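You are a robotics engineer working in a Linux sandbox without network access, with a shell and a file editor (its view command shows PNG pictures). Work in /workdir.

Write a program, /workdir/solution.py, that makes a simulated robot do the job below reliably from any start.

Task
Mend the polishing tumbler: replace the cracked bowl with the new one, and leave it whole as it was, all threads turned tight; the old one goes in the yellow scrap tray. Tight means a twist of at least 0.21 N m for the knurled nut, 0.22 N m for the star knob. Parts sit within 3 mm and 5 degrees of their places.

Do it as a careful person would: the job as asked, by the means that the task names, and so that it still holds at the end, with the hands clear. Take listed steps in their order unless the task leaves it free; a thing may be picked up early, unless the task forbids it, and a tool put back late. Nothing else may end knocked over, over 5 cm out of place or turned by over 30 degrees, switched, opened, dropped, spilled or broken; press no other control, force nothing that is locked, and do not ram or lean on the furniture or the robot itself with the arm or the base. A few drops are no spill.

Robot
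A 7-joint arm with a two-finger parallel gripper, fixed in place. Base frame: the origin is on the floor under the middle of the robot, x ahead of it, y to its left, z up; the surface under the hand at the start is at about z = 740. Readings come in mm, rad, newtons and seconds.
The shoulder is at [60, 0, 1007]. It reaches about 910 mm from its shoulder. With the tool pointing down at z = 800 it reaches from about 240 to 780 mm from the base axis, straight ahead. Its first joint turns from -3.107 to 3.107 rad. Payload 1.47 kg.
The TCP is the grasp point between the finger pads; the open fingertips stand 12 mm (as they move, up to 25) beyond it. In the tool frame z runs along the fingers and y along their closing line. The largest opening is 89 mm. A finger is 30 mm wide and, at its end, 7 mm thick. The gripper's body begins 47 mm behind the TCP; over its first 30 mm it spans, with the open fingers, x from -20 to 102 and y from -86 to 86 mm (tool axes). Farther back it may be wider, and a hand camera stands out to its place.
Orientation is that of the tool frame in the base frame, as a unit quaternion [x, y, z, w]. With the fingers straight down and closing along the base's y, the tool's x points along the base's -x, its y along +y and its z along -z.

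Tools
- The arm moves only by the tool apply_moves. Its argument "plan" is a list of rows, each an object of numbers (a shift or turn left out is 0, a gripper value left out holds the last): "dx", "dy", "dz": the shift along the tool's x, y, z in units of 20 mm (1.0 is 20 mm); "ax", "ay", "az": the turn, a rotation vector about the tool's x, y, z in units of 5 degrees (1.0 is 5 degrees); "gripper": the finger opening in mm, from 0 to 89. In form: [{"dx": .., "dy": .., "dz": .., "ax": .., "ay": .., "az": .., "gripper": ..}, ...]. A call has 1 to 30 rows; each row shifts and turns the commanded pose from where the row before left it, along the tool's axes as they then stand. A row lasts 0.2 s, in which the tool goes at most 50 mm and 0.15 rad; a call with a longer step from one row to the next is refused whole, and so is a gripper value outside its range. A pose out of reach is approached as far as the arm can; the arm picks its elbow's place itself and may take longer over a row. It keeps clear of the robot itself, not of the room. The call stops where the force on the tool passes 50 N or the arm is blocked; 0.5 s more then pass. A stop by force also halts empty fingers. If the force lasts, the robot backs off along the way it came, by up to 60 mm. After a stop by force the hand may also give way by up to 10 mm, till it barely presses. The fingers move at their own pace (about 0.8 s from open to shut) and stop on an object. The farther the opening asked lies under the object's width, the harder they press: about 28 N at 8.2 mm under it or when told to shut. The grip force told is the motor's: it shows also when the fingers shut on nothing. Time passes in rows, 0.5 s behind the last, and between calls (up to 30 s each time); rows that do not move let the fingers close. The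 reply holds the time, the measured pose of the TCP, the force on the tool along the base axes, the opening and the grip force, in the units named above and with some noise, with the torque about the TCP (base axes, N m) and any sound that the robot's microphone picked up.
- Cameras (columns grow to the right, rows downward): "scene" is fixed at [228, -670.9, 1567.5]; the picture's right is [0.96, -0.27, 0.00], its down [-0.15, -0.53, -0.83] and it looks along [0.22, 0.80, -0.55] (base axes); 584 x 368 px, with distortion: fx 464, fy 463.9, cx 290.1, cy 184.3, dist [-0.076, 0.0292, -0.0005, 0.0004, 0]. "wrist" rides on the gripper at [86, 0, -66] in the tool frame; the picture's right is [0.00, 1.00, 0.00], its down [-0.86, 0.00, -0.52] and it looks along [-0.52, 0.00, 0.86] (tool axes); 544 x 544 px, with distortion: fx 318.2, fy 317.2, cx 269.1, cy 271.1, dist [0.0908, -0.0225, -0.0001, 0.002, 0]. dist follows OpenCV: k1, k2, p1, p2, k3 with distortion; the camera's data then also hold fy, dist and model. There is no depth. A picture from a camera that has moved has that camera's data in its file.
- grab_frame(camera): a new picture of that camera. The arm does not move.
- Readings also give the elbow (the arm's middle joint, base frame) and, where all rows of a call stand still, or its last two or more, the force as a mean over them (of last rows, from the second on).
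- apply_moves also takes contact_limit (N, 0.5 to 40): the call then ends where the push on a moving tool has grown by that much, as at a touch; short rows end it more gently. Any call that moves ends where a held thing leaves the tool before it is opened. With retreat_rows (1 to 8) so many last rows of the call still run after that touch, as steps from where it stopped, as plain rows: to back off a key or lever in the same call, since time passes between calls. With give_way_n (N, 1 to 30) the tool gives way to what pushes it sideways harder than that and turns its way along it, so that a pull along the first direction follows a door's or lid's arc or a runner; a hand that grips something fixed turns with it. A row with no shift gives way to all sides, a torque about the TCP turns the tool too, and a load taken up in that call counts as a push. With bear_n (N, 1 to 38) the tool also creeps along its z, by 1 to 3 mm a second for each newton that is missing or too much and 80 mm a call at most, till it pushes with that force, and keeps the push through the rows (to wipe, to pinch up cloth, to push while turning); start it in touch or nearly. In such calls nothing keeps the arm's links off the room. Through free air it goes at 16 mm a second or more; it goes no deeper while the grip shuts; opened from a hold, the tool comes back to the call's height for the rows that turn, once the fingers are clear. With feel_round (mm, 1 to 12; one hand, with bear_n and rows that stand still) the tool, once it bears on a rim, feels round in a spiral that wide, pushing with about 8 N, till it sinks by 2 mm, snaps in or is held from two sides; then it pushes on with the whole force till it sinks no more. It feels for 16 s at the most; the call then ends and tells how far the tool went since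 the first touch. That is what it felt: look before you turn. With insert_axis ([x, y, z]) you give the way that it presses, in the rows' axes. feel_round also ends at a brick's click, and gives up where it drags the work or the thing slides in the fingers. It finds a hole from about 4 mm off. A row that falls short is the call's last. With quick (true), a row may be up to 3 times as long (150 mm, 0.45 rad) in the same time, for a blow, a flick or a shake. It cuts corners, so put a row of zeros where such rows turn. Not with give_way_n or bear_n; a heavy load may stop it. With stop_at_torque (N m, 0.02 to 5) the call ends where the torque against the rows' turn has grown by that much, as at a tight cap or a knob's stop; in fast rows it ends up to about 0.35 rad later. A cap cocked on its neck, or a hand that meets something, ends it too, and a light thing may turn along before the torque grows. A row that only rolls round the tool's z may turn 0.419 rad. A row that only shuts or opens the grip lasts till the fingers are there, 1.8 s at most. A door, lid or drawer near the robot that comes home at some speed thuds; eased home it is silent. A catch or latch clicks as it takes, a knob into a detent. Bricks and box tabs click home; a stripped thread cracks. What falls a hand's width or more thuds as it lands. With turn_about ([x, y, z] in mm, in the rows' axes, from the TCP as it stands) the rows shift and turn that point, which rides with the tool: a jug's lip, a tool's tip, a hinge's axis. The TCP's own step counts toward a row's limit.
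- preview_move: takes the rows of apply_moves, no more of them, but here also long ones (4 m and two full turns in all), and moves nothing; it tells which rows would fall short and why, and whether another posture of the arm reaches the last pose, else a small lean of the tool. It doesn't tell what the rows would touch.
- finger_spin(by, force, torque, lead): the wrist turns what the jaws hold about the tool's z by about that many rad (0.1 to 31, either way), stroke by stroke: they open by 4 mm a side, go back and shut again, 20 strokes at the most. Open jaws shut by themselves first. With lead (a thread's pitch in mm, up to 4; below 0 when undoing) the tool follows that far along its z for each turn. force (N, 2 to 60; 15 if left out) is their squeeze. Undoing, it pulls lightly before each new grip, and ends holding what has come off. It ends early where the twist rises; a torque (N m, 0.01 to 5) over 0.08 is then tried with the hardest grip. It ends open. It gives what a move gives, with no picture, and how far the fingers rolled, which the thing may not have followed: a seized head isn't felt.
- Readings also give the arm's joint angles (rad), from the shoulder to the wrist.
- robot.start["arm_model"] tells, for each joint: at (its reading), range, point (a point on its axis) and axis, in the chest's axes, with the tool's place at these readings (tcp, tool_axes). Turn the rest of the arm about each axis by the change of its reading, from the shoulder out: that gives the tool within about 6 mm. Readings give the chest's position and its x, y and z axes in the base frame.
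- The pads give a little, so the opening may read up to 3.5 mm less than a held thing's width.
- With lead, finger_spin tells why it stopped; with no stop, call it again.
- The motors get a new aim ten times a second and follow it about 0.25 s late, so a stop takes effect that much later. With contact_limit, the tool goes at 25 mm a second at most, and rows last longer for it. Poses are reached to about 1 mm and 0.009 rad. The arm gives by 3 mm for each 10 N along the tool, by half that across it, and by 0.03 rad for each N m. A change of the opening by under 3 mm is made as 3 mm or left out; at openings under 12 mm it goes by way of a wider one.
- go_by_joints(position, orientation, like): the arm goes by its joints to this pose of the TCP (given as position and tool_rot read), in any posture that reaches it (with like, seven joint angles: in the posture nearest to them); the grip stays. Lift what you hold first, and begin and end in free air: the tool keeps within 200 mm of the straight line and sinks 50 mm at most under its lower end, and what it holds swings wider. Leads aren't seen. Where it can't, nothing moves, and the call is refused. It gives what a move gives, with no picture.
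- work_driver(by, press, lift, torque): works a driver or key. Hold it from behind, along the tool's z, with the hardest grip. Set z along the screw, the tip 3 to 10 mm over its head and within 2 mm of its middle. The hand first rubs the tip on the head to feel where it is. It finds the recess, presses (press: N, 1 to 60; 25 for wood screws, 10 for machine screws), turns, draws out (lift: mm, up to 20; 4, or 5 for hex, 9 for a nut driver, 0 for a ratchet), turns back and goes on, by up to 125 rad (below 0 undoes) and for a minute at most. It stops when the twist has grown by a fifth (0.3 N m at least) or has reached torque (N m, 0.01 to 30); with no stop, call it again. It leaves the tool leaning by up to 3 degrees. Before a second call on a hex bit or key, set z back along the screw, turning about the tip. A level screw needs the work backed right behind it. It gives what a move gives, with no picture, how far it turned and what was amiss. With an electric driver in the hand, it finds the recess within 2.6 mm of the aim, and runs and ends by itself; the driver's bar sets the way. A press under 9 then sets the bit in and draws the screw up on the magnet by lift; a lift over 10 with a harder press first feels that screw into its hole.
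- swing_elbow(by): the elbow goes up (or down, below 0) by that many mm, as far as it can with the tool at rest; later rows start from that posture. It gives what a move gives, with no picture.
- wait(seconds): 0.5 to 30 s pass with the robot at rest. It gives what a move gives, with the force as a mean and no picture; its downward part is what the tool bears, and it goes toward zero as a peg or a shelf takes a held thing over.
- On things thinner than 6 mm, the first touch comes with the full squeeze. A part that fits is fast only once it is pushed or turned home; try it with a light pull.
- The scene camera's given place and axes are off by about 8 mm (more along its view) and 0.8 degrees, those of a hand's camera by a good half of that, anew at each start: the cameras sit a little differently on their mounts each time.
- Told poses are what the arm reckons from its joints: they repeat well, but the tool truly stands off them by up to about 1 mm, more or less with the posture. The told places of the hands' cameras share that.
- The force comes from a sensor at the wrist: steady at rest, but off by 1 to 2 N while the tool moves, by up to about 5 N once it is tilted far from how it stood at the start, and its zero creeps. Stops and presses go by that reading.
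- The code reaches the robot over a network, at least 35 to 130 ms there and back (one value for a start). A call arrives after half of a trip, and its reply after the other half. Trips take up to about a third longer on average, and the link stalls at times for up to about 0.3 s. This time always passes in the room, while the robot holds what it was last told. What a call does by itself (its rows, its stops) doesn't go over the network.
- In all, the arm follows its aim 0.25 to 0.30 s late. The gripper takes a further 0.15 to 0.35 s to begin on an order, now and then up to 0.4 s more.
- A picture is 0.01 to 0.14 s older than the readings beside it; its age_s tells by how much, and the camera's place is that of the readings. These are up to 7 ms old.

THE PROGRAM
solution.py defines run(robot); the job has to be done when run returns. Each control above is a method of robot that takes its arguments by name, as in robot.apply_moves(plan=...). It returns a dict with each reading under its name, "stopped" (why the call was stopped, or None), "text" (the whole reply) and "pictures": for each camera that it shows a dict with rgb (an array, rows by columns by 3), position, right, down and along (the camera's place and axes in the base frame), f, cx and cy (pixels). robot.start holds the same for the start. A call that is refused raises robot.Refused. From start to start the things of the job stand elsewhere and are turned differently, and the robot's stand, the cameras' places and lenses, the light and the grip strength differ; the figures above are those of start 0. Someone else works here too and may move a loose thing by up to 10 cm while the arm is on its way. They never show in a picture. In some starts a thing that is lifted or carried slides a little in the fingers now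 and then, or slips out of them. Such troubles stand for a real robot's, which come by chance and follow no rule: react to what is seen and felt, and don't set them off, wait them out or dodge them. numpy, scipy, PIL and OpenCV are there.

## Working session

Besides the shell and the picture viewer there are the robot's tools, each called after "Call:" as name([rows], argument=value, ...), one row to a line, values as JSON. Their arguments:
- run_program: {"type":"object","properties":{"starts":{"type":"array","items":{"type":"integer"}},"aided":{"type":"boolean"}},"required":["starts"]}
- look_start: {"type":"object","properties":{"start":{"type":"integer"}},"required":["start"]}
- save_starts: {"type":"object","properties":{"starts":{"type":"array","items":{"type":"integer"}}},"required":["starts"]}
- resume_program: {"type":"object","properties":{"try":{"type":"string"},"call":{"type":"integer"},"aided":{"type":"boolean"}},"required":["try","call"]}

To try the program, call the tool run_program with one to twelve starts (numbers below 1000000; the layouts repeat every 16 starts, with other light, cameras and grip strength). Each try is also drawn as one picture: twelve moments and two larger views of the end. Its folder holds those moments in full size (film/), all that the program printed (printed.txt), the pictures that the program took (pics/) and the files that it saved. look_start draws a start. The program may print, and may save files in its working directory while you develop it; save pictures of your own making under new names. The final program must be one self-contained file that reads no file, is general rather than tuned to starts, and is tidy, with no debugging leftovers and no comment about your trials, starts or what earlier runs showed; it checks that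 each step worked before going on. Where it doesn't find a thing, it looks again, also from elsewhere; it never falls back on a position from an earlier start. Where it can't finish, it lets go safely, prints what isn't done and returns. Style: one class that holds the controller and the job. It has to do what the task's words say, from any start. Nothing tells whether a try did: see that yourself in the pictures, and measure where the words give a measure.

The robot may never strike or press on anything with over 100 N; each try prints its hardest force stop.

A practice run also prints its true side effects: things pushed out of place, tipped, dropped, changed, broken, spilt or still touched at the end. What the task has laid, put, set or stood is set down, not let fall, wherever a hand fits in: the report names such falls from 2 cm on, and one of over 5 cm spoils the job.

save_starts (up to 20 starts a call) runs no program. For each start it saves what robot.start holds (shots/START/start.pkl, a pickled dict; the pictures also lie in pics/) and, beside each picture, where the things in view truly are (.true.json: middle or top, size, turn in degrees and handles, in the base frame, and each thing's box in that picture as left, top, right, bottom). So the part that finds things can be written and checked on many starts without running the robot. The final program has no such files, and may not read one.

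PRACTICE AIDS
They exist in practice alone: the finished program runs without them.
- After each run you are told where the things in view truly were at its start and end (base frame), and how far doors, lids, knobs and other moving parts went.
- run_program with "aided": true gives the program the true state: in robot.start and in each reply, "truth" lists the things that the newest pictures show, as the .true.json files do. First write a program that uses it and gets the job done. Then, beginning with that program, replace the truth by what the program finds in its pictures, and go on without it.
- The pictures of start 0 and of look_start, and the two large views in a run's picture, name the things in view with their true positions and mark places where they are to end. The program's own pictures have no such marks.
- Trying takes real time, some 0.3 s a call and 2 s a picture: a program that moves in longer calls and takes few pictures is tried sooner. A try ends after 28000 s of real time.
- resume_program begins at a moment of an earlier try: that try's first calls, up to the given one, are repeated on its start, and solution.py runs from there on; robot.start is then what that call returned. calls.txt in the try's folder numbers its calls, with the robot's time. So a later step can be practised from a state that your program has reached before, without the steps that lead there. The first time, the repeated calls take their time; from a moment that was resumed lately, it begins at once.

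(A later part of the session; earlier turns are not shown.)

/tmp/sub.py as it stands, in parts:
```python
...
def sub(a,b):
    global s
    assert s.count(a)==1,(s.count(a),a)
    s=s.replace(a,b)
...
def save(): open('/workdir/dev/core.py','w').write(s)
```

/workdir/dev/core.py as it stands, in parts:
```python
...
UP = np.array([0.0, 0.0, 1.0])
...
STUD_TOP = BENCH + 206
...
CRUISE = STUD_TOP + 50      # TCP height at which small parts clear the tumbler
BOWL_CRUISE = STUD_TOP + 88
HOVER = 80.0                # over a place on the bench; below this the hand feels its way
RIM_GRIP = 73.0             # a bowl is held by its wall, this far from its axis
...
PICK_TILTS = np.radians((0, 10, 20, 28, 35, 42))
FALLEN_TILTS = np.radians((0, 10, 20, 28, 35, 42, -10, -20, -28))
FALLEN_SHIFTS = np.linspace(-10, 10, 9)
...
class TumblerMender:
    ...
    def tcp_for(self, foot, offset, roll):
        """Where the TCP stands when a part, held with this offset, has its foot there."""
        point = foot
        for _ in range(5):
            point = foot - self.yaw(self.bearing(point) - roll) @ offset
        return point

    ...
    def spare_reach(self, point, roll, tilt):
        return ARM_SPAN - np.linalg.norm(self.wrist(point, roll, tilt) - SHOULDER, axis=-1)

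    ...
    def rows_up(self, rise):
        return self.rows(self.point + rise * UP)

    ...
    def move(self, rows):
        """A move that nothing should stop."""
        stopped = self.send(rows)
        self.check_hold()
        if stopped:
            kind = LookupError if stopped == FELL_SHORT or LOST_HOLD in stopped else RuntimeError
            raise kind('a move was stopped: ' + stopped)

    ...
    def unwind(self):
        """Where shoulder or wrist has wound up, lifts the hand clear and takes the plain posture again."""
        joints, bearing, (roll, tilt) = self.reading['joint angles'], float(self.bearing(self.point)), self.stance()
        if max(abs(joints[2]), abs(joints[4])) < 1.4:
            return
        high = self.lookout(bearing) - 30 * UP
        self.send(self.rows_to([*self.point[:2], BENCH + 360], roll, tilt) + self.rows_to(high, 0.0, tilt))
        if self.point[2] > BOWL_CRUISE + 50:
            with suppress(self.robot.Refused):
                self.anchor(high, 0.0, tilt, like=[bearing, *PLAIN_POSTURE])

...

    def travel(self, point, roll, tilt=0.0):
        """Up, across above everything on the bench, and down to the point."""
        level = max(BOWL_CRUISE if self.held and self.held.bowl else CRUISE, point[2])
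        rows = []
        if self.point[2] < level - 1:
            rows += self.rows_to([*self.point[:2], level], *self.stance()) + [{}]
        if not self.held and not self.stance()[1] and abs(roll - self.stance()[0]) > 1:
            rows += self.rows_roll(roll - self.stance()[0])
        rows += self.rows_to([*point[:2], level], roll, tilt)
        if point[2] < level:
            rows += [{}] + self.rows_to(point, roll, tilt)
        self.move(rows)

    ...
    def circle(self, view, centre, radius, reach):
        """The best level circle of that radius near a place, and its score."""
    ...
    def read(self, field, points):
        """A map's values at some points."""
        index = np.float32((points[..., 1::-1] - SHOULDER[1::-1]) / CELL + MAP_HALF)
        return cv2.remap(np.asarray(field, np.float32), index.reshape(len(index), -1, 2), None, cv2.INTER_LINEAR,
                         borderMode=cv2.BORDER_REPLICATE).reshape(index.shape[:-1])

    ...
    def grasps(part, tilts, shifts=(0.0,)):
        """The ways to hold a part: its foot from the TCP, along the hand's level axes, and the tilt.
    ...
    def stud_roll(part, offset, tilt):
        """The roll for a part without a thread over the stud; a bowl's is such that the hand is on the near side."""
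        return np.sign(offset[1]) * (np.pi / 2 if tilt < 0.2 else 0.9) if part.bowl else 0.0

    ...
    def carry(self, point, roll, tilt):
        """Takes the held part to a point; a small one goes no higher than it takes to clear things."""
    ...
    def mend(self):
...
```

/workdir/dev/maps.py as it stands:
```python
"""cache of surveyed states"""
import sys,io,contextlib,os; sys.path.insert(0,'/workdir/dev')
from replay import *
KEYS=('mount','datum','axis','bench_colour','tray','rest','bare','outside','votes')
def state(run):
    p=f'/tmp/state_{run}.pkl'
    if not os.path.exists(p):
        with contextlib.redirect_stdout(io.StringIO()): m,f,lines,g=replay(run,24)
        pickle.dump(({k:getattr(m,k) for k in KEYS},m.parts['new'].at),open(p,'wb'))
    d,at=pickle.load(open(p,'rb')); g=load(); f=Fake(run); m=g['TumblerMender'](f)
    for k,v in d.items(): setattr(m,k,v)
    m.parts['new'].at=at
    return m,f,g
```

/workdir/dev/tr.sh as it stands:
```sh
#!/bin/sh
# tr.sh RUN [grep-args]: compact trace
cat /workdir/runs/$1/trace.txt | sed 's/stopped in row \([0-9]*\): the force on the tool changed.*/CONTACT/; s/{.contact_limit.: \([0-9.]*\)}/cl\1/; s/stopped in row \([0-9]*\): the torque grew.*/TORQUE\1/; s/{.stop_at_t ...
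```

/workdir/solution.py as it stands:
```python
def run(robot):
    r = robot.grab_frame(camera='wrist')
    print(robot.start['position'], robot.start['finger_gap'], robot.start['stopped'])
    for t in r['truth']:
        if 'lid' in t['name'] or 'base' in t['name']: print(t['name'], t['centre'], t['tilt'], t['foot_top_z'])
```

```bash
cd /workdir/dev; sed -n 1010,1340p core.py
```

```text
            grasp = abs(roll) < ROLL_LIMIT and self.choose(part, part.at, [(offset, tilt)], [roll], brush=13)
            if grasp:
                return grasp
            part.inside.turn = roll
            self.transfer(part.inside, self.turn_bowl)
            raise LookupError(f'the bowl had to be turned to get at the {part.name}')
        tilts = FALLEN_TILTS if part.fallen else PICK_TILTS if part.big else [0.0]
        plain = [way for way in self.grasps(part, tilts) if way[0][1] * part.turn <= 0]
        shifted = self.grasps(part, tilts, FALLEN_SHIFTS) if part.fallen else plain
        across = [] if part.heading is None else self.bearing(part.at) - part.heading + np.pi * np.arange(-2, 3)
        for rolls, grasps in product((across, np.linspace(-2.1, 2.1, 29)), (plain, shifted)):
            rolls = [roll for roll in rolls
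                     if abs(roll) < ROLL_LIMIT and all(abs(roll - other.roll) > 0.4 for other in part.tried)]
            grasp = rolls and self.choose(part, part.at, grasps, rolls)
            if grasp:
                return grasp
        untried = [way for way in shifted if not any(np.array_equal(way[0], other.offset) for other in part.tried)]
        if len(part.tried) < 2 or not self.mounted():
            grasp = self.choose(part, part.at, untried, np.linspace(-2.15, 2.15, 62), brush=4 if self.mounted() else 7)
            if grasp:
                return grasp
        raise self.out_of_reach(part, 'is out of reach')

    def hover_over(self, part):
        """Brings the open hand over a loose part, where it is seen again; gives the grasp."""
        self.grip(self.opening(part))
        for _ in range(3):
            grasp = self.choose_grasp(part)
            hover = grasp.point + HOVER * UP
            if grasp.room > 8:
                self.travel(hover, grasp.roll, grasp.tilt)
            else:
                self.travel([*hover[:2], max(hover[2], CRUISE)], grasp.roll, grasp.tilt)
                self.approach(part, grasp, hover)
            found = part.heading is None and self.spot(self.look(), part, part.at, 30)
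            if not found and part.fallen:
                return grasp
            if not found:
                break
            moved, part.at = np.linalg.norm(found.foot - part.at), found.foot
            if moved < 6:
                return grasp
        raise LookupError(f'the {part.name} is not where it was')

    def approach(self, part, grasp, point, short=0.0):
        """Goes gently toward a loose part; a touch may leave the hand that much short of the point."""
        if not self.send(self.rows_to(point, grasp.roll, grasp.tilt), contact_limit=4.0):
            return
        if self.point[2] > point[2] + short:
            part.tried.append(grasp)
            self.feel(self.point[2] + 30, 8.0)
            raise LookupError(f'the hand was stopped on its way to the {part.name}')
        self.move(self.rows_up(1.5))

    def pick_up(self, part):
        """Takes a part that lies loose."""
        grasp = self.hover_over(part)
        point = self.tcp_for(part.at, grasp.offset, grasp.roll)
        self.settle(point + (HOVER - 2) * UP, grasp.roll, grasp.tilt)
        self.approach(part, grasp, point, 13 if part.fallen else 2)
        part.tried.append(grasp)
        self.close_on(part, grasp.offset)
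        part.tried.clear()
        self.move(self.rows_up(15))

    def weigh_up(self, part, view):
        """Measures how the part lies in the fingers; one that has slid down seems nearer to the camera."""
        point, axes = self.hand_to_bench()
        foot = point + axes @ part.offset
        if part.big:
            bore, score = self.circle(view, foot + part.bore[1] * UP, part.bore[0], 10)
            found = bore - part.bore[1] * UP if score > 0.4 else None
        else:
            found = self.spot_best([view], part, foot, 10)
        if found is not None:
            sight = found + part.bore[1] * UP - self.camera(view)[0]
            slid = sight * ((foot - found)[:2] @ sight[:2]) / (sight[:2] @ sight[:2] + 15 ** 2)
            part.offset = axes.T @ (found + slid * (part.big or slid[2] < -3) - point)

    def set_down(self, part, berth):
        """Lowers the held part till it stands, and lets go."""
        self.carry(berth.point + HOVER * UP, berth.roll, berth.tilt)
        view = self.look()
        if self.bowl_was_moved(view) and not self.choose(part, berth.foot, self.present_grasp(), [berth.roll]):
            return False
        if not part.fallen:
            self.weigh_up(part, view)
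        point = self.tcp_for(berth.foot, part.offset, berth.roll)
        self.move(self.rows_to(point + (HOVER - 10) * UP, berth.roll, berth.tilt))
        rows = self.rows_to(point + 15 * UP, berth.roll, berth.tilt)
        early = self.send(rows, contact_limit=4.0)
        self.check_hold()
        if early or not self.feel(point[2] - 10):
            self.move(self.rows_up(30))
            return False
        part.at, part.inside = berth.foot, None
        self.let_go(part)
        self.move(self.rows_to(self.point + 45 * UP, berth.roll, berth.tilt))
        return True

    def lay_aside(self, part, sweep=()):
        """Sets the held part on a free place, with room for the hand to lean by the sweep's tilts."""
        for _ in range(4):
            berth = self.choose_berth(part, self.present_grasp(), sweep)
            if self.set_down(part, berth):
                return berth
            self.bare &= self.from_disc(berth.foot, part.rim[0]) > 0
            if berth.foot[2] > BENCH:
                self.bare &= self.from_box(self.rest) > 0
                self.rest = None
        raise RuntimeError(f'the {part.name} could not be laid aside')

    def scrap(self, part):
        """Sets the part in the middle of the tray, and looks whether it stands there."""
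        for _ in range(3):
            berth = self.choose(part, np.append(self.tray.centre, TRAY_FLOOR), self.present_grasp())
            if berth and self.set_down(part, berth):
                break
            self.tray = self.find_box(self.look_round(self.tray.centre), TRAY) or self.tray
        else:
            raise RuntimeError(f'the {part.name} could not be put in the tray')
        views = self.overview([np.degrees(self.bearing(self.tray.centre))])
        self.tray = self.find_box(views, TRAY) or self.tray
        foot = self.spot_best(views, part, part.at, 120)
        part.at = part.at if foot is None else foot
        if np.linalg.norm(part.at[:2] - self.tray.centre) > 20:
            raise LookupError(f'the {part.name} is not in the middle of the tray')
        part.done = True

    def turn_bowl(self, bowl):
        """Sets the held bowl down where it stood, as nearly as can be with its turn; a far one is brought nearer."""
        wanted, bowl.turn = self.stance()[0] - bowl.turn, 0.0
        if np.linalg.norm((bowl.at - SHOULDER)[:2]) < TROUGH_RANGE + 10:
            for roll in sorted(np.linspace(-2.1, 2.1, 29), key=lambda roll: -np.cos(roll - wanted)):
                berth = self.choose(bowl, bowl.at, self.present_grasp(), [roll])
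                if berth and self.set_down(bowl, berth):
                    return
        self.lay_aside(bowl)

    def topple(self, part, roll, middle):
        """Gives a loose part, whose middle is that high, a quarter turn about the fingers' closing line."""
        first, last = TOPPLE_TILTS
        aside = (middle - 2) / np.sin(first) - FINGER_HALF
        offsets = [np.array([aside * np.cos(tilt) + PAD * np.sin(tilt), 0,
                             -PAD * np.cos(tilt) - FINGER_HALF * abs(np.sin(tilt)) - 2]) for tilt in TOPPLE_TILTS]
        take, leave = (self.tcp_for(part.at, offset, roll) for offset in offsets)
        self.grip(self.opening(part))
        self.move(self.rows_to(take + 40 * UP, roll, first))
        self.settle(take + 30 * UP, roll, first)
        self.feel(take[2])
        self.close_on(part, offsets[0])
        self.move(self.rows_up(20) + self.rows_to(leave + 18 * UP, roll, last) + self.rows_up(-9) + [{}])
        self.feel(leave[2] - 6, 3.5)
        self.let_go(part)
        self.move(self.rows_up(45))

    def set_upright(self, part):
        """Sets the held part on a free place and turns it over till it lies flat, and any collar down."""
        flat, by_rim = not part.thread and part.heading is None, self.reading['finger_gap'] > part.width - 5
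        roll = self.lay_aside(part, () if flat else TOPPLE_TILTS).roll
        for _ in range(5 if by_rim else 0):
            excess = 0.0 if flat else self.touch_top(part, part.at)
            if abs(excess) < 2:
                part.fallen, part.heading = False, None
                return
            self.topple(part, roll, part.rim[0] if excess > 0 else (part.height + excess) / 2)
            patch = self.patch(self.look_down(part.at), part, part.at, 10)
            if not patch:
                break
            part.at = patch.foot
            self.grip(self.opening(part))
            self.travel(part.at + (part.hold + HOVER) * UP, roll)
        raise LookupError(f'the {part.name} does not lie upright')

    def hangs_on_stud(self):
        """Whether the held part meets the stud when it is pushed sideways."""
        start = self.point
        self.move(self.rows_up(3) + self.rows(self.point + 3 * self.frame[:, 1]) + [{}])
        push = -self.force() @ self.frame[:, 1]
        self.move(self.rows(start + 3 * UP) + self.rows(start))
        return push > 1.0

    def thread_on(self, part):
        """Threads the held part on the stud and lowers it to its seat or thread; tells whether it went."""
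        tilt = self.stance()[1]
        roll = -ROLL_LIMIT if part.thread else self.stud_roll(part, part.offset, tilt)
        hover = np.append(self.axis, STUD_TOP + (12 if part.big else 40))
        self.carry(self.tcp_for(hover, part.offset, roll), roll, tilt)
        view = self.look()
        if not part.big:
            if not self.find_tumbler(view):
                return False
            self.follow_stud(view)
        self.weigh_up(part, view)
        above = self.tcp_for(np.append(self.axis, STUD_TOP + 8), part.offset, roll)
        self.settle(above, roll, tilt)
        lowest, slack = part.seat + part.thread + part.short - part.offset[2], max(3 - part.short, 1.5)
        if self.slide(lowest, slack, 7):
            if self.point[2] < lowest + slack and not part.big or self.hangs_on_stud():
                return True
        if not self.slide(above[2], 4):
            raise RuntimeError(f'the {part.name} is stuck on the stud')
        return False

    def put_on(self, part):
        if part.fallen:
            self.set_upright(part)
            self.pick_up(part)
        if not any(self.thread_on(part) for _ in range(3)):
            self.lay_aside(part)
            raise LookupError(f'the {part.name} did not go on the stud')
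        part.on_stud = True
        self.let_go(part)
        if part.thread:
            self.screw_tight(part)
            self.move(self.rows_up(15))
            excess = self.touch_top(part, np.append(self.axis, part.seat))
            if excess > 2.0:
                raise LookupError(f'the {part.name} jammed before it was down')
            if excess < -3.0:
                raise RuntimeError(f'a washer is missing under the {part.name}')
        else:
            self.move(self.rows_up(max(CRUISE - self.point[2], 0)))
            if not self.seated(self.look(), part) and not self.seated(self.look_down(self.axis), part):
                raise LookupError(f'the {part.name} is not on its seat')
        part.done = True

    def screw_tight(self, part):
        """Turns the nut or knob down, stroke by stroke, till it takes the whole torque."""
        point = np.append(self.axis, part.seat + part.thread + part.hold)
        for _ in range(18):
            self.move([dict(gripper=self.opening(part))] + self.rows_roll(-ROLL_LIMIT - self.stance()[0])
                      + self.rows_to(point, -ROLL_LIMIT, 0.0) + [dict(gripper=0.0)] + self.rows_up(-1.0))
            if not self.send(self.rows_roll(2 * ROLL_LIMIT), stop_at_torque=0.1):
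                point = point + self.give_way()
                point[2] = max(point[2] - STROKE_RISE, part.seat + part.hold)
                continue
            self.reading = self.robot.finger_spin(by=1.5, force=25.0, torque=TIGHT, lead=PITCH)
            self.take_aim()
            if 'torque' in (self.reading['stopped'] or ''):
                return
        part.fallen = True
        raise LookupError(f'the {part.name} does not tighten')

    # ----------------------------------------------------------------------- job

    def fetch(self, part, lost):
        if lost:
            self.search(part)
        if part.on_stud:
            self.take_off(part)
        else:
            self.pick_up(part)

    def transfer(self, part, deliver):
        """Fetches a part and delivers it, anew if it is missed or lost on the way, unless it is stranded."""
        lost, part.stranded, part.done = part.fallen or part.stranded, False, False
        for _ in range(15):
            try:
                self.unwind()
                if not self.held:
                    self.fetch(part, lost)
                deliver(part)
                return
            except LookupError as trouble:
                print(f'{trouble}; ' + ('stripping the stud to get at it' if part.stranded else 'trying again'))
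                lost = True
            if part.stranded:
                return
        raise RuntimeError(f'the {part.name} could not be moved')

    def next_step(self):
        """The part to move next and how to deliver it, or None when the job is done."""
        old, mounted = self.parts['old'], self.mounted()
        stranded = [part for part in self.parts.values() if part.stranded]
        if stranded or old.on_stud:
            part = (mounted or stranded)[0]
            return part, self.scrap if part is old else self.lay_aside
        waiting = [part for part in self.parts.values() if not part.done]
        return (waiting[-1], self.scrap if waiting[-1] is old else self.put_on) if waiting else None

    def get_ready(self):
        for _ in range(3):
            try:
                self.survey()
                break
            except LookupError as trouble:
                print(f'{trouble}; looking again')
        else:
            raise RuntimeError('the tumbler could not be located')
        lid, self.parts['old'].at = self.parts['lid'], np.append(self.tray.centre, TRAY_FLOOR)
        lid.at = self.choose_berth(lid, self.grasps(lid, LID_TILTS)).foot

    def give_up(self):
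        """Lays aside what is held, or else lowers it till it stands, and clears the hand."""
        self.take_aim()
        point, axes = self.hand_to_bench()
        if self.held:
            foot = point + axes @ self.held.offset
            if foot[2] > STUD_TOP or np.linalg.norm(foot[:2] - self.axis) > 15:
                with suppress(LookupError, RuntimeError, self.robot.Refused):
                    self.lay_aside(self.held)
        with suppress(self.robot.Refused):
            self.take_aim()
            if self.held:
                self.held = None
                self.feel(BENCH + 20)
            self.grip(min(self.reading['finger_gap'] + 14, 89))
            self.feel(max(self.point[2], CRUISE + 50), 8.0)

    def mend(self):
        try:
            self.get_ready()
            for _ in range(60):
                step = self.next_step()
                if not step:
                    break
                self.transfer(*step)
            else:
                raise RuntimeError('parts keep getting lost')
            self.move(self.rows_to(self.point + 60 * UP, *self.stance()))
            print('The tumbler is mended.')
        except (LookupError, RuntimeError, self.robot.Refused) as trouble:
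            steps = [('scrap' if part.key == 'old' else 'fit') + ' the ' + part.name
                     for part in reversed(self.parts.values()) if not part.done]
            print(f'Stopped: {trouble}. Not done: ' + (', '.join(steps) or 'clear the hand') + '.')
            self.give_up()


def run(robot):
    TumblerMender(robot).mend()
```

```bash
cd /workdir/dev; cat mc.py | head -60; ls ../shots | head -40; cat /tmp/sub.py
```

```text
"""coverage of the grasp planner for dropped parts"""
import sys,time,copy; sys.path.insert(0,'/workdir/dev')
from maps import *
from collections import Counter
cv2.setNumThreads(1)
def berths(m,g):
    P=m.parts; B=740.
    lid=P['lid']; P['old'].at=np.append(m.tray.centre,744.); out={}
    lid.at=m.choose_berth(lid,m.grasps(lid,g['LID_TILTS'])).foot
    for k in ('knob','fibre','lid','nut','steel','cushion'):
        p=P[k]
        if k=='lid': b=m.choose_berth(p,m.grasps(p,g['LID_TILTS']))
        else:
            gr=m.grasps(p,[0.26 if k=='cushion' else 0.0]); p.on_stud=False; m.held=p; b=m.choose_berth(p,gr); m.held=None
        p.on_stud=False; p.at=b.foot; out[k]=b
    P['old'].on_stud=False
    return out
def trial(run,N):
    m,f,g=state(run); t0=time.time(); bs=berths(m,g); tb=time.time()-t0; P=m.parts; rng=np.random.default_rng(1); res=[]
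    order=['new','cushion','steel','nut','lid','fibre','knob']
    for n in range(N):
        k=rng.choice(['cushion','steel','nut','fibre','knob']); p=P[k]; home=p.at.copy()
        for o in order: P[o].on_stud=order.index(o)<order.index(k)
        p.fallen=True; p.tried=[]
        x=home[:2]+(m.axis-home[:2])*rng.uniform(0,0.8)+rng.normal(0,45,2)
        mounted=[o for o in order if P[o].on_stud]
        for o in mounted: P[o].on_stud=False
        keep={o:P[o].at for o in mounted}
        for o in mounted: P[o].at=None
        F=m.clearances(p,740.)[0]
        for o in mounted: P[o].on_stud=True; P[o].at=keep[o]
        r=lambda x: float(m.read(F,x[None])[0])
        for it in range(150):
            if r(x)>=p.rim[0]-1: break
            gr=np.array([r(x+d)-r(x-d) for d in np.eye(2)*2]); x=x+gr/(np.linalg.norm(gr)+1e-6)+rng.normal(0,.3,2)
        ok=r(x)>=p.rim[0]-1 and m.read(m.outside,x[None])[0]<0.1
        if ok:
            p.at=np.append(x,740.); tag=''
            for stage in ('mounted','stripped'):
                try: gr=m.choose_grasp(p); tag+=f"{stage}:{'ok' if gr.room>=1 else 'brush'}"; break
                except LookupError:
                    p.stranded=False
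                    for o in mounted: P[o].on_stud=False
            near=min([(np.linalg.norm(x-q.at[:2])-q.rim[0],q.key) for q in P.values() if q is not p and not q.on_stud]+[(np.linalg.norm(x-m.axis)-74,'base'),(float(m.read(m.from_box(m.tray),x[None])[0]),'tray'),(float(m.read(m.from_box(m.rest),x[None])[0]) if m.rest else 999,'rest')])
            res.append((tag or 'none',k,near[1],round(near[0]),round(float(np.linalg.norm(x-m.axis))),round(float(np.hypot(x[0]-60,x[1]))),x.round().tolist()))
        p.at=home; p.fallen=False
    return run,tb,{k:round(float(b.room)) for k,b in bs.items()},res
if __name__=='__main__':
    from multiprocessing import Pool
    runs=[f'042_start{k}' for k in range(64,70)]+[f'043_start{k}' for k in range(70,80)]
    with Pool(2) as pool: out=pool.starmap(trial,[(r,int(sys.argv[1])) for r in runs],1)
    pickle.dump(out,open('/tmp/mc.pkl','wb'))
    print('berth time',[round(o[1]) for o in out]); print('min berth room',[min(o[2].values()) for o in out])
    print(Counter(r[0] for o in out for r in o[3]))
    for o in out:
        for r in o[3]:
            if r[0] in('none','stripped:brush'): print(o[0][-2:],*r)
0
1
10
11
12
13
14
15
2
3
4
5
6
7
8
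9
s=open('/workdir/dev/core.py').read()
def sub(a,b):
    global s
    assert s.count(a)==1,(s.count(a),a)
    s=s.replace(a,b)
def between(a,b,new):
    global s
    assert s.count(a)==1,(s.count(a),a)
    i=s.index(a); j=s.index(b,i); s=s[:i]+new+s[j:]
def save(): open('/workdir/dev/core.py','w').write(s)
```

```bash
cd /workdir/dev; cat > /tmp/reach.py <<'E'
import sys; sys.path.insert(0,'/workdir/dev')
from maps import *
runs=[f'042_start{k}' for k in range(64,70)]+[f'043_start{k}' for k in range(70,80)]
for run in runs:
    m,f,g=state(run); P=m.parts
    out=[]
    for key,tilts in (('lid',g['LID_TILTS']),('new',g['PICK_TILTS'])):
        p=P[key]
        v=[]
        for off,t in m.grasps(p,tilts):
            roll=m.stud_roll(p,off,t)
            v.append([float(m.spare_reach(m.tcp_for(np.append(m.axis,946.+s),off,roll),roll,t)) for s in (8,28,40)])
        out.append((key,np.round(np.min(v,0)).tolist()))
    print(run[-2:],round(float(np.hypot(m.axis[0]-60,m.axis[1]))),out)
E
python3 /tmp/reach.py
```

```text
64 560 [('lid', [106.0, 97.0, 92.0]), ('new', [150.0, 139.0, 132.0])]
65 656 [('lid', [19.0, 11.0, 6.0]), ('new', [68.0, 59.0, 53.0])]
66 643 [('lid', [31.0, 23.0, 18.0]), ('new', [79.0, 70.0, 63.0])]
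67 476 [('lid', [180.0, 170.0, 164.0]), ('new', [218.0, 205.0, 197.0])]
68 533 [('lid', [130.0, 121.0, 115.0]), ('new', [172.0, 161.0, 153.0])]
69 661 [('lid', [13.0, 6.0, 1.0]), ('new', [63.0, 53.0, 47.0])]
70 565 [('lid', [102.0, 93.0, 88.0]), ('new', [146.0, 135.0, 128.0])]
71 553 [('lid', [112.0, 103.0, 98.0]), ('new', [156.0, 145.0, 138.0])]
72 472 [('lid', [184.0, 173.0, 167.0]), ('new', [220.0, 207.0, 199.0])]
73 619 [('lid', [53.0, 45.0, 40.0]), ('new', [100.0, 90.0, 84.0])]
74 604 [('lid', [67.0, 58.0, 53.0]), ('new', [113.0, 103.0, 96.0])]
75 596 [('lid', [74.0, 65.0, 60.0]), ('new', [120.0, 110.0, 103.0])]
76 502 [('lid', [158.0, 148.0, 142.0]), ('new', [197.0, 185.0, 177.0])]
77 547 [('lid', [118.0, 109.0, 103.0]), ('new', [161.0, 150.0, 143.0])]
78 562 [('lid', [104.0, 95.0, 90.0]), ('new', [148.0, 137.0, 130.0])]
79 479 [('lid', [178.0, 168.0, 162.0]), ('new', [216.0, 203.0, 195.0])]
```

```bash
cd /workdir/dev; cat build.sh harness.py x_near.py; cat mkres.py
```

```text
#!/bin/sh
# build.sh [extra.py]: development build of solution.py
cd /workdir/dev; cat core.py harness.py $1 > ../solution.py; python3 -m py_compile ../solution.py


# ======================= development harness =======================
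import pickle, traceback, time
class Spy:
    def __init__(s, robot, log):
        s._r, s._log, s.start, s.Refused, s.calls, s.truth = robot, log, robot.start, robot.Refused, [], {}
        s._see(robot.start)
    def _see(s, r):
        for t in r.get('truth') or []: s.truth[t['name']] = t
    def __getattr__(s, name):
        def call(**kw):
            try: r = getattr(s._r, name)(**kw)
            except s.Refused as e:
                s._log(f'REFUSED {name} {e}'); s.calls.append((name, kw, str(e))); raise
            slim = dict(r)
            if r.get('pictures'): slim['pictures'] = {c: {k: v for k, v in p.items() if k != 'rgb'} for c, p in r['pictures'].items()}
            s.calls.append((name, kw, slim)); s._see(r)
            if name == 'grab_frame': s._log(f'  #{len(s.calls)} pic')
            else:
                skip = ('time_s','position','tool_rot','ft_','finger_gap','grip_force','joint angles','elbow','chest','joints allow','mean force','stops so far','stopped')
                extra = ' | '.join(x for x in r['text'].split('\n') if not x.startswith(skip))
                opt = {k: v for k, v in kw.items() if k not in ('plan', 'position', 'orientation', 'like')}
                s._log(f"  #{len(s.calls)} {name[:5]}{len(kw.get('plan', ''))} {opt or ''} t{r['time_s']} p{r['position']} F{r['ft_force']} Tz{r['ft_torque'][2]} g{r['finger_gap']} j7 {r['joint angles'][6]} {(r['stopped'] or '')[:60]} {extra[:200]}")
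            return r
        return call
def fmt(x):
    if isinstance(x, np.ndarray): return str(np.round(x, 2).tolist()) if x.size < 10 else 'arr'
    if isinstance(x, SimpleNamespace):
        return x.key if hasattr(x, 'key') else 'view' if hasattr(x, 'lens') else '{' + ' '.join(f'{k}={fmt(v)}' for k, v in vars(x).items()) + '}'
    if isinstance(x, (list, tuple)): return '(' + ','.join(map(fmt, x[:4])) + ')'
    if isinstance(x, (float, np.floating)): return f'{x:.2f}'
    return getattr(x, '__name__', None) or str(x)
def traced(robot, lines):
    spy = Spy(robot, lines.append)
    m = TumblerMender(spy)
    def wrap(name):
        f = getattr(m, name)
        def g(*a, **k):
            if name in ('transfer',): lines.append(f'== {name} {fmt(a)}')
            try: r = f(*a, **k)
            except Exception as e:
                if name in ('take_off', 'pick_up', 'put_on', 'lay_aside', 'scrap', 'survey'): lines.append(f'!! {name}: {e!r}')
                raise
            note = ''
            if name == 'weigh_up': note = 'offset ' + fmt(a[0].offset)
            if name in ('follow_stud', 'calibrate'): note = f'axis {fmt(m.axis)}' + (f' mount {fmt(m.mount*[1,1,1,100,100,100])} datum {m.datum:.2f}' if name == 'calibrate' else '')
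            if name == 'feel': note = 'err ' + fmt(m.pose()[0] - m.point)
            if name not in ('take_off', 'pick_up', 'put_on', 'lay_aside', 'scrap', 'survey', 'transfer'):
                lines.append(f' {name} {fmt(a[1:] if name in ("spot", "circle", "find_box") and False else a)[:70]} -> {fmt(r)} {note}')
            return r
        g.__name__ = name
        setattr(m, name, g)
    for name in ('transfer', 'take_off', 'pick_up', 'put_on', 'lay_aside', 'scrap', 'survey', 'spot', 'weigh_up', 'follow_stud', 'calibrate', 'choose', 'find_box', 'feel') + EXTRA_TRACE:
        if hasattr(m, name): wrap(name)
    return spy, m
EXTRA_TRACE = ('slide', 'touch_top', 'hangs_on_stud', 'search', 'patch', 'topple', 'set_upright', 'trough_roll', 'turn_bowl', 'unwind')
def job(m): m.mend()
def run(robot):
    lines = []
    spy, m = traced(robot, lines)
    try: job(m)
    except Exception:
        lines.append(traceback.format_exc()); print(traceback.format_exc()[-500:])
    open('trace.txt', 'w').write('\n'.join(lines))
    start = {k: v for k, v in robot.start.items() if k != 'pictures'}
    pickle.dump(dict(start=start, calls=spy.calls), open('calls.pkl', 'wb'))
    print('t', m.reading['time_s'], 'calls', len(spy.calls))

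def job(m):
    """practice only: opens the fingers at random points of carries"""
    spy=m.robot
    m.get_ready()
    rng=np.random.default_rng(int(m.axis[0]*1000+m.axis[1]*10))
    small=['knob','fibre','nut','steel','cushion']
    plan={(rng.choice(small),bool(rng.random()<0.7)):'bowl'}
    while len(plan)<2: plan.setdefault((rng.choice(small),bool(rng.random()<0.5)),'any')
    phase=[False]; send0=m.send; transfer0=m.transfer; carry0=m.carry; armed=[False]
    def transfer(part,deliver):
        phase[0]=deliver.__name__=='put_on'
        return transfer0(part,deliver)
    def say(p,how): print(f'DROP {p.key} {how} {"on" if phase[0] else "off"} #{len(spy.calls)} d{np.linalg.norm(m.point[:2]-m.axis):.0f} z{m.point[2]:.0f}')
    def carry(point,roll,tilt):
        p=m.held; how=plan.pop((p.key,phase[0]),None)
        if how=='bowl':
            a=rng.uniform(-np.pi,np.pi)
            m.travel(np.append(m.axis+rng.uniform(98,112)*np.array([np.cos(a),np.sin(a)]),CRUISE-15),0.0,m.stance()[1])
            say(p,how); m.grip(m.opening(p)); m.check_hold()
        armed[0]=how=='any'
        return carry0(point,roll,tilt)
    def send(rows,**limits):
        if armed[0]:
            armed[0]=False; p=m.held; k=int(rng.integers(0,max(len(rows)-2,1)))
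            rows=[dict(r) for r in rows[:k+3]]+[{}]; rows[k]['gripper']=float(m.opening(p))
            for first in range(0,len(rows),30): m.reading=spy.apply_moves(plan=rows[first:first+30])
            m.take_aim(); say(p,'any')
            return 'dropped'
        return send0(rows,**limits)
    m.send=send; m.transfer=transfer; m.carry=carry
    m.get_ready=lambda:None
    m.mend()
"""mkres.py RUN N [code]: builds solution.py that goes on from the state after call N of a run"""
import sys,io,contextlib,zlib,base64,os; sys.path.insert(0,'/workdir/dev')
from replay import *
run,n=sys.argv[1],int(sys.argv[2]); code=sys.argv[3] if len(sys.argv)>3 else ''
cache=f'/tmp/res_{run}_{n}.pkl'
if not os.path.exists(cache):
    g={}; exec(compile(open(f'/workdir/runs/{run}/solution.py').read(),'sol','exec'),g)
    f=Fake(run,n); lines=[]; spy,m=g['traced'](f,lines)
    with contextlib.redirect_stdout(io.StringIO()):
        try: g['job'](m)
        except End as e: print(e,file=sys.stderr)
    pickle.dump({k:getattr(m,k) for k in ('mount','datum','axis','bench_colour','tray','rest','bare','outside','votes','parts','held','idle_force')},open(cache,'wb'))
blob=base64.b64encode(zlib.compress(open(cache,'rb').read())).decode()
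open('/tmp/x_res.py','w').write(f'''
def job(m):
    import zlib,base64
    fresh=m.parts
    for k,v in pickle.loads(zlib.decompress(base64.b64decode("{blob}"))).items(): setattr(m,k,v)
    for k,p in m.parts.items():
        p.tried=[]
        for a,b in vars(fresh[k]).items():
            if not hasattr(p,a): setattr(p,a,b)
    m.take_aim(); P=m.parts
    {code}
    m.get_ready=lambda:None
    m.mend()
''')
os.system('/workdir/dev/build.sh /tmp/x_res.py')
```

```bash
cd /workdir/dev; cat > /tmp/e1.py <<'E'
exec(open('/tmp/sub.py').read())
sub("BOWL_CRUISE = STUD_TOP + 88\n","SAG = 30.0                  # lid and bowls are carried this far over the stud: they may slide in the fingers\n")
sub("FALLEN_TILTS = np.radians((0, 10, 20, 28, 35, 42, -10, -20, -28))","FALLEN_TILTS = np.radians((0, 10, 20, 28, 35, 42, 50, 58, -10, -20, -28))")
sub("if self.point[2] > BOWL_CRUISE + 50:","if self.point[2] > CRUISE + 110:")
sub('''    def travel(self, point, roll, tilt=0.0):
        """Up, across above everything on the bench, and down to the point."""
        level = max(BOWL_CRUISE if self.held and self.held.bowl else CRUISE, point[2])
''','''    def cruise(self):
        """The TCP height at which the hand, with what it holds, clears the tumbler."""
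        return STUD_TOP + SAG + self.held.hold if self.held and self.held.big else CRUISE

    def travel(self, point, roll, tilt=0.0):
        """Up, across above everything on the bench, and down to the point."""
        level = max(self.cruise(), point[2])
''')
sub('''            bore, score = self.circle(view, foot + part.bore[1] * UP, part.bore[0], 10)
''','''            bore, score = max((self.circle(view, foot + (part.bore[1] - sag) * UP, part.bore[0], 10)
                               for sag in (0, 8, 16)), key=lambda found: found[1])
''')
sub('''    def thread_on(self, part):
''','''    def over_tip(self, part, roll, rise):
        """The TCP with the held part's foot that far over the stud's tip; a lid or bowl keeps its height."""
        point = self.tcp_for(np.append(self.axis, STUD_TOP + rise), part.offset, roll)
        return np.append(point[:2], self.cruise()) if part.big else point

    def thread_on(self, part):
''')
sub('''        hover = np.append(self.axis, STUD_TOP + (12 if part.big else 40))
        self.carry(self.tcp_for(hover, part.offset, roll), roll, tilt)
''','''        self.carry(self.over_tip(part, roll, 40), roll, tilt)
''')
sub("        above = self.tcp_for(np.append(self.axis, STUD_TOP + 8), part.offset, roll)\n","        above = self.over_tip(part, roll, 8)\n")
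save()
E
python3 /tmp/e1.py; grep -n "BOWL_CRUISE" core.py; cat > x_sag.py <<'E'

def job(m):
    """practice only: takes lid and bowls higher than it believes"""
    close0=m.close_on
    def close_on(part,offset):
        if part.big:
            up=15 if part.key=='lid' else 10
            m.move(m.rows_up(up))
        close0(part,offset)
    m.close_on=close_on
    m.mend()
E
./build.sh x_sag.py; sed -n 1,200p ../runs/048_start206/printed.txt | head; wc -l ../runs/048_start206/calls.txt; grep -n "finger_spin" ../runs/048_start206/calls.txt | cut -c1-250
```

```text
the fibre washer slipped from the fingers; trying again
the star knob does not tighten; trying again
The tumbler is mended.
513 ../runs/048_start206/calls.txt
267:267 589.0 s finger_spin
372:372 745.3 s finger_spin
377:377 769.1 s finger_spin
380:380 782.7 s finger_spin
389:389 825.5 s finger_spin
392:392 838.2 s finger_spin
401:401 881.3 s finger_spin
404:404 893.8 s finger_spin
411:411 927.4 s finger_spin
508:508 1153.3 s finger_spin
```

```bash
cd /workdir/runs/048_start206; sed -n 255,430p calls.txt | awk '{printf "%s:%s:%s ", $1,$2,substr($4,1,5)}'; echo; ls pics | tail -40 | tr '\n' ' '; ls film
```

```text
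255:531.2:apply 256:535.2:apply 257:539.9:apply 258:542.8:apply 259:547.9:apply 260:551.5:apply 261:556.5:apply 262:560.1:apply 263:565.1:apply 264:568.3:apply 265:573.2:apply 266:575.8:apply 267:589.0:finge 268:589.8:apply 269:591.6:apply 270:593.4:apply 271:594.2:apply 272:595.6:apply 273:599.7:apply 274:599.8:grab_ 275:600.7:apply 276:601.5:go_by 277:605.2:apply 278:607.2:apply 279:608.1:apply 280:611.1:apply 281:611.2:grab_ 282:612.1:apply 283:612.9:go_by 284:616.5:apply 285:617.7:apply 286:618.7:apply 287:620.1:apply 288:621.1:apply 289:621.2:grab_ 290:622.4:apply 291:624.1:apply 292:625.8:apply 293:625.8:grab_ 294:626.7:apply 295:627.5:apply 296:627.6:grab_ 297:629.1:apply 298:630.0:apply 299:630.0:grab_ 300:631.1:apply 301:631.9:apply 302:632.0:grab_ 303:634.2:apply 304:637.7:apply 305:637.8:grab_ 306:638.6:apply 307:639.5:go_by 308:643.2:apply 309:644.6:apply 310:645.5:apply 311:650.4:apply 312:650.5:grab_ 313:651.3:apply 314:654.1:apply 315:655.8:apply 316:657.0:apply 317:658.0:apply 318:658.9:apply 319:662.1:apply 320:662.2:grab_ 321:663.1:apply 322:664.0:go_by 323:667.7:apply 324:669.1:apply 325:670.1:apply 326:673.7:apply 327:673.8:grab_ 328:674.6:apply 329:675.5:go_by 330:677.7:apply 331:678.9:apply 332:679.9:apply 333:680.0:grab_ 334:681.3:apply 335:684.6:apply 336:684.7:grab_ 337:686.4:apply 338:687.2:go_by 339:690.9:apply 340:692.9:apply 341:693.7:apply 342:698.9:apply 343:699.0:grab_ 344:699.9:apply 345:700.7:go_by 346:702.3:apply 347:703.3:apply 348:704.5:apply 349:705.5:apply 350:706.7:apply 351:707.7:apply 352:708.8:apply 353:710.0:apply 354:711.0:apply 355:712.2:apply 356:713.6:apply 357:713.7:grab_ 358:714.5:apply 359:715.4:go_by 360:717.1:apply 361:718.1:apply 362:719.3:apply 363:720.3:apply 364:721.5:apply 365:722.5:apply 366:723.7:apply 367:725.1:apply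 368:727.5:apply 369:731.1:apply 370:736.5:apply 371:738.3:apply 372:745.3:finge 373:750.2:apply 374:754.6:apply 375:759.9:apply 376:762.1:apply 377:769.1:finge 378:773.7:apply 379:775.7:apply 380:782.7:finge 381:787.5:apply 382:792.0:apply 383:797.5:apply 384:801.1:apply 385:806.9:apply 386:811.7:apply 387:817.5:apply 388:818.5:apply 389:825.5:finge 390:829.8:apply 391:831.2:apply 392:838.2:finge 393:842.5:apply 394:847.4:apply 395:852.6:apply 396:857.0:apply 397:862.3:apply 398:867.1:apply 399:872.9:apply 400:874.3:apply 401:881.3:finge 402:885.7:apply 403:886.8:apply 404:893.8:finge 405:898.1:apply 406:902.6:apply 407:908.1:apply 408:912.5:apply 409:918.1:apply 410:920.3:apply 411:927.4:finge 412:928.8:apply 413:931.8:apply 414:933.4:apply 415:933.5:grab_ 416:934.3:apply 417:935.1:apply 418:935.2:grab_ 419:936.4:apply 420:937.2:apply 421:937.3:grab_ 422:939.0:apply 423:941.8:apply 424:941.9:grab_ 425:942.8:apply 426:943.6:go_by 427:947.3:apply 428:948.9:apply 429:949.7:apply 430:953.9:apply 
342_wrist.json 342_wrist.png 345_wrist.json 345_wrist.png 348_wrist.json 348_wrist.png 351_wrist.json 351_wrist.png 358_wrist.json 358_wrist.png 367_wrist.json 367_wrist.png 374_wrist.json 374_wrist.png 380_wrist.json 380_wrist.png 383_wrist.json 383_wrist.png 391_wrist.json 391_wrist.png 405_wrist.json 405_wrist.png 468_wrist.json 468_wrist.png 471_wrist.json 471_wrist.png 474_wrist.json 474_wrist.png 477_wrist.json 477_wrist.png 485_wrist.json 485_wrist.png 506_wrist.json 506_wrist.png 525_wrist.json 525_wrist.png 533_wrist.json 533_wrist.png 541_wrist.json 541_wrist.png 00_0s.png
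01_36s.png
02_83s.png
03_127s.png
04_185s.png
05_260s.png
06_403s.png
07_556s.png
08_727s.png
09_857s.png
10_1006s.png
11_1160s.png
```

Call:
run_program(starts=[207,69], aided=true)

```text
start 207: the program ran to its end; ended at 1536 s after 917 calls; force stops 0; side effects: none; picture: runs/051_start207/film.png
truly, at the start (base frame, mm): tumbler base middle [424.0, 310.0, 843.0], turned -64.0 degrees; new bowl middle [401.0, 549.0, 775.0], turned -94.0 degrees; tumbler lid middle [424.0, 310.0, 907.0], turned -64.0 degrees; red fibre washer middle [424.0, 310.0, 928.0], turned -64.0 degrees; star knob middle [424.0, 310.0, 941.0], turned -64.0 degrees; cracked bowl middle [424.0, 310.0, 860.0], turned -64.0 degrees
truly, at the end (base frame, mm): tumbler base middle [424.0, 310.0, 843.0], turned -64.0 degrees; new bowl middle [397.0, 486.0, 775.0], turned 79.0 degrees; rubber cushion middle [391.0, 66.0, 757.0], turned -174.0 degrees; thick steel washer middle [391.0, 113.0, 755.0], turned -51.0 degrees; tumbler lid middle [600.0, 353.0, 758.0], turned -71.0 degrees; red fibre washer middle [599.0, 354.0, 779.0], turned -70.0 degrees; knurled nut middle [581.0, 235.0, 748.0], turned 112.0 degrees; star knob middle [562.0, 461.0, 750.0], turned -146.0 degrees; cracked bowl middle [552.0, 97.0, 779.0], turned -12.0 degrees; yellow scrap tray top [548.0, 95.0, 744.0], turned 90.0 degrees
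the new bowl slipped from the fingers; trying again
the knurled nut slipped from the fingers; trying again
the knurled nut was not felt; trying again
the fibre washer slipped from the fingers; trying again
the hand was stopped on its way to the fibre washer; trying again
the hand was stopped on its way to the fibre washer; trying again
the fibre washer is out of reach; stripping the stud to get at it
the fibre washer cannot be found; trying again
the fibre washer cannot be found; trying again
the fibre washer cannot be found; trying again
the fibre washer cannot be found; trying again
the fibre washer cannot be found; trying again
the fibre washer cannot be found; trying again
the fibre washer cannot be found; trying again
the fibre washer cannot be found; trying again
the fibre washer cannot be found; trying again
the fibre washer cannot be found; trying again
the fibre washer cannot be found; trying again
what looked like the fibre washer is something else; trying again
the fibre washer cannot be found; trying again
the fibre washer cannot be found; trying again
the fibre washer cannot be found; trying again
Stopped: the fibre washer could not be moved. Not done: fit the new bowl, fit the rubber cushion, fit the steel washer, fit the knurled nut, fit the lid, fit the fibre washer, fit the star knob.
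t 1535.7 calls 917

start 69: the program ran to its end; ended at 742 s after 325 calls; force stops 0; side effects: none; picture: runs/051_start69/film.png
truly, at the start (base frame, mm): tumbler base middle [467.0, 520.0, 843.0], turned -106.0 degrees; new bowl middle [451.0, 723.0, 775.0], turned -78.0 degrees; tumbler lid middle [467.0, 520.0, 907.0], turned -106.0 degrees; red fibre washer middle [467.0, 520.0, 928.0], turned -106.0 degrees; star knob middle [467.0, 520.0, 941.0], turned -106.0 degrees; cracked bowl middle [467.0, 520.0, 860.0], turned -106.0 degrees; yellow scrap tray top [552.0, 305.0, 744.0], turned 88.0 degrees
truly, at the end (base frame, mm): tumbler base middle [467.0, 520.0, 843.0], turned -107.0 degrees; new bowl middle [467.0, 520.0, 860.0], turned -72.0 degrees; tumbler lid middle [467.0, 519.0, 907.0], turned -108.0 degrees; red fibre washer middle [467.0, 520.0, 928.0], turned -99.0 degrees; star knob middle [467.0, 520.0, 941.0], turned -32.0 degrees; cracked bowl middle [558.0, 303.0, 779.0], turned -44.0 degrees; yellow scrap tray top [552.0, 305.0, 744.0], turned 88.0 degrees; ribbed washer rest middle [388.0, 310.0, 746.0], turned -90.0 degrees; yellow scrap tray middle [552.0, 305.0, 752.0], turned -92.0 degrees; tumbler leaflet middle [827.0, 603.0, 873.0], turned -106.0 degrees
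The tumbler is mended.
t 741.8 calls 325
```

```bash
cd /workdir/dev; grep -n "==\|!!" ../runs/051_start207/trace.txt | head -60; cat seg.sh
```

```text
41:== transfer (knob,lay_aside)
81:== transfer (fibre,lay_aside)
109:== transfer (lid,lay_aside)
138:== transfer (nut,lay_aside)
177:== transfer (steel,lay_aside)
205:== transfer (cushion,lay_aside)
233:== transfer (old,scrap)
267:== transfer (new,put_on)
281:!! put_on: LookupError('the new bowl slipped from the fingers')
323:== transfer (cushion,put_on)
350:== transfer (steel,put_on)
377:== transfer (nut,put_on)
390:!! put_on: LookupError('the knurled nut slipped from the fingers')
438:!! put_on: LookupError('the knurled nut was not felt')
604:== transfer (lid,put_on)
636:== transfer (fibre,put_on)
656:!! put_on: LookupError('the fibre washer slipped from the fingers')
688:!! pick_up: LookupError('the hand was stopped on its way to the fibre washer')
720:!! pick_up: LookupError('the hand was stopped on its way to the fibre washer')
746:!! pick_up: LookupError('the fibre washer is out of reach')
747:== transfer (lid,lay_aside)
775:== transfer (nut,lay_aside)
813:== transfer (steel,lay_aside)
840:== transfer (cushion,lay_aside)
867:== transfer (new,lay_aside)
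895:== transfer (fibre,lay_aside)
#!/bin/sh
# seg.sh RUN a b [width]: trace lines from call a to call b
./tr.sh $1 ${4:-170} | awk -v a="$2" -v b="$3" '{ if (match($0,/^  #[0-9]+/)) n=substr($0,4,RLENGTH-3)+0; if (n>=a && n<=b) print }'
```

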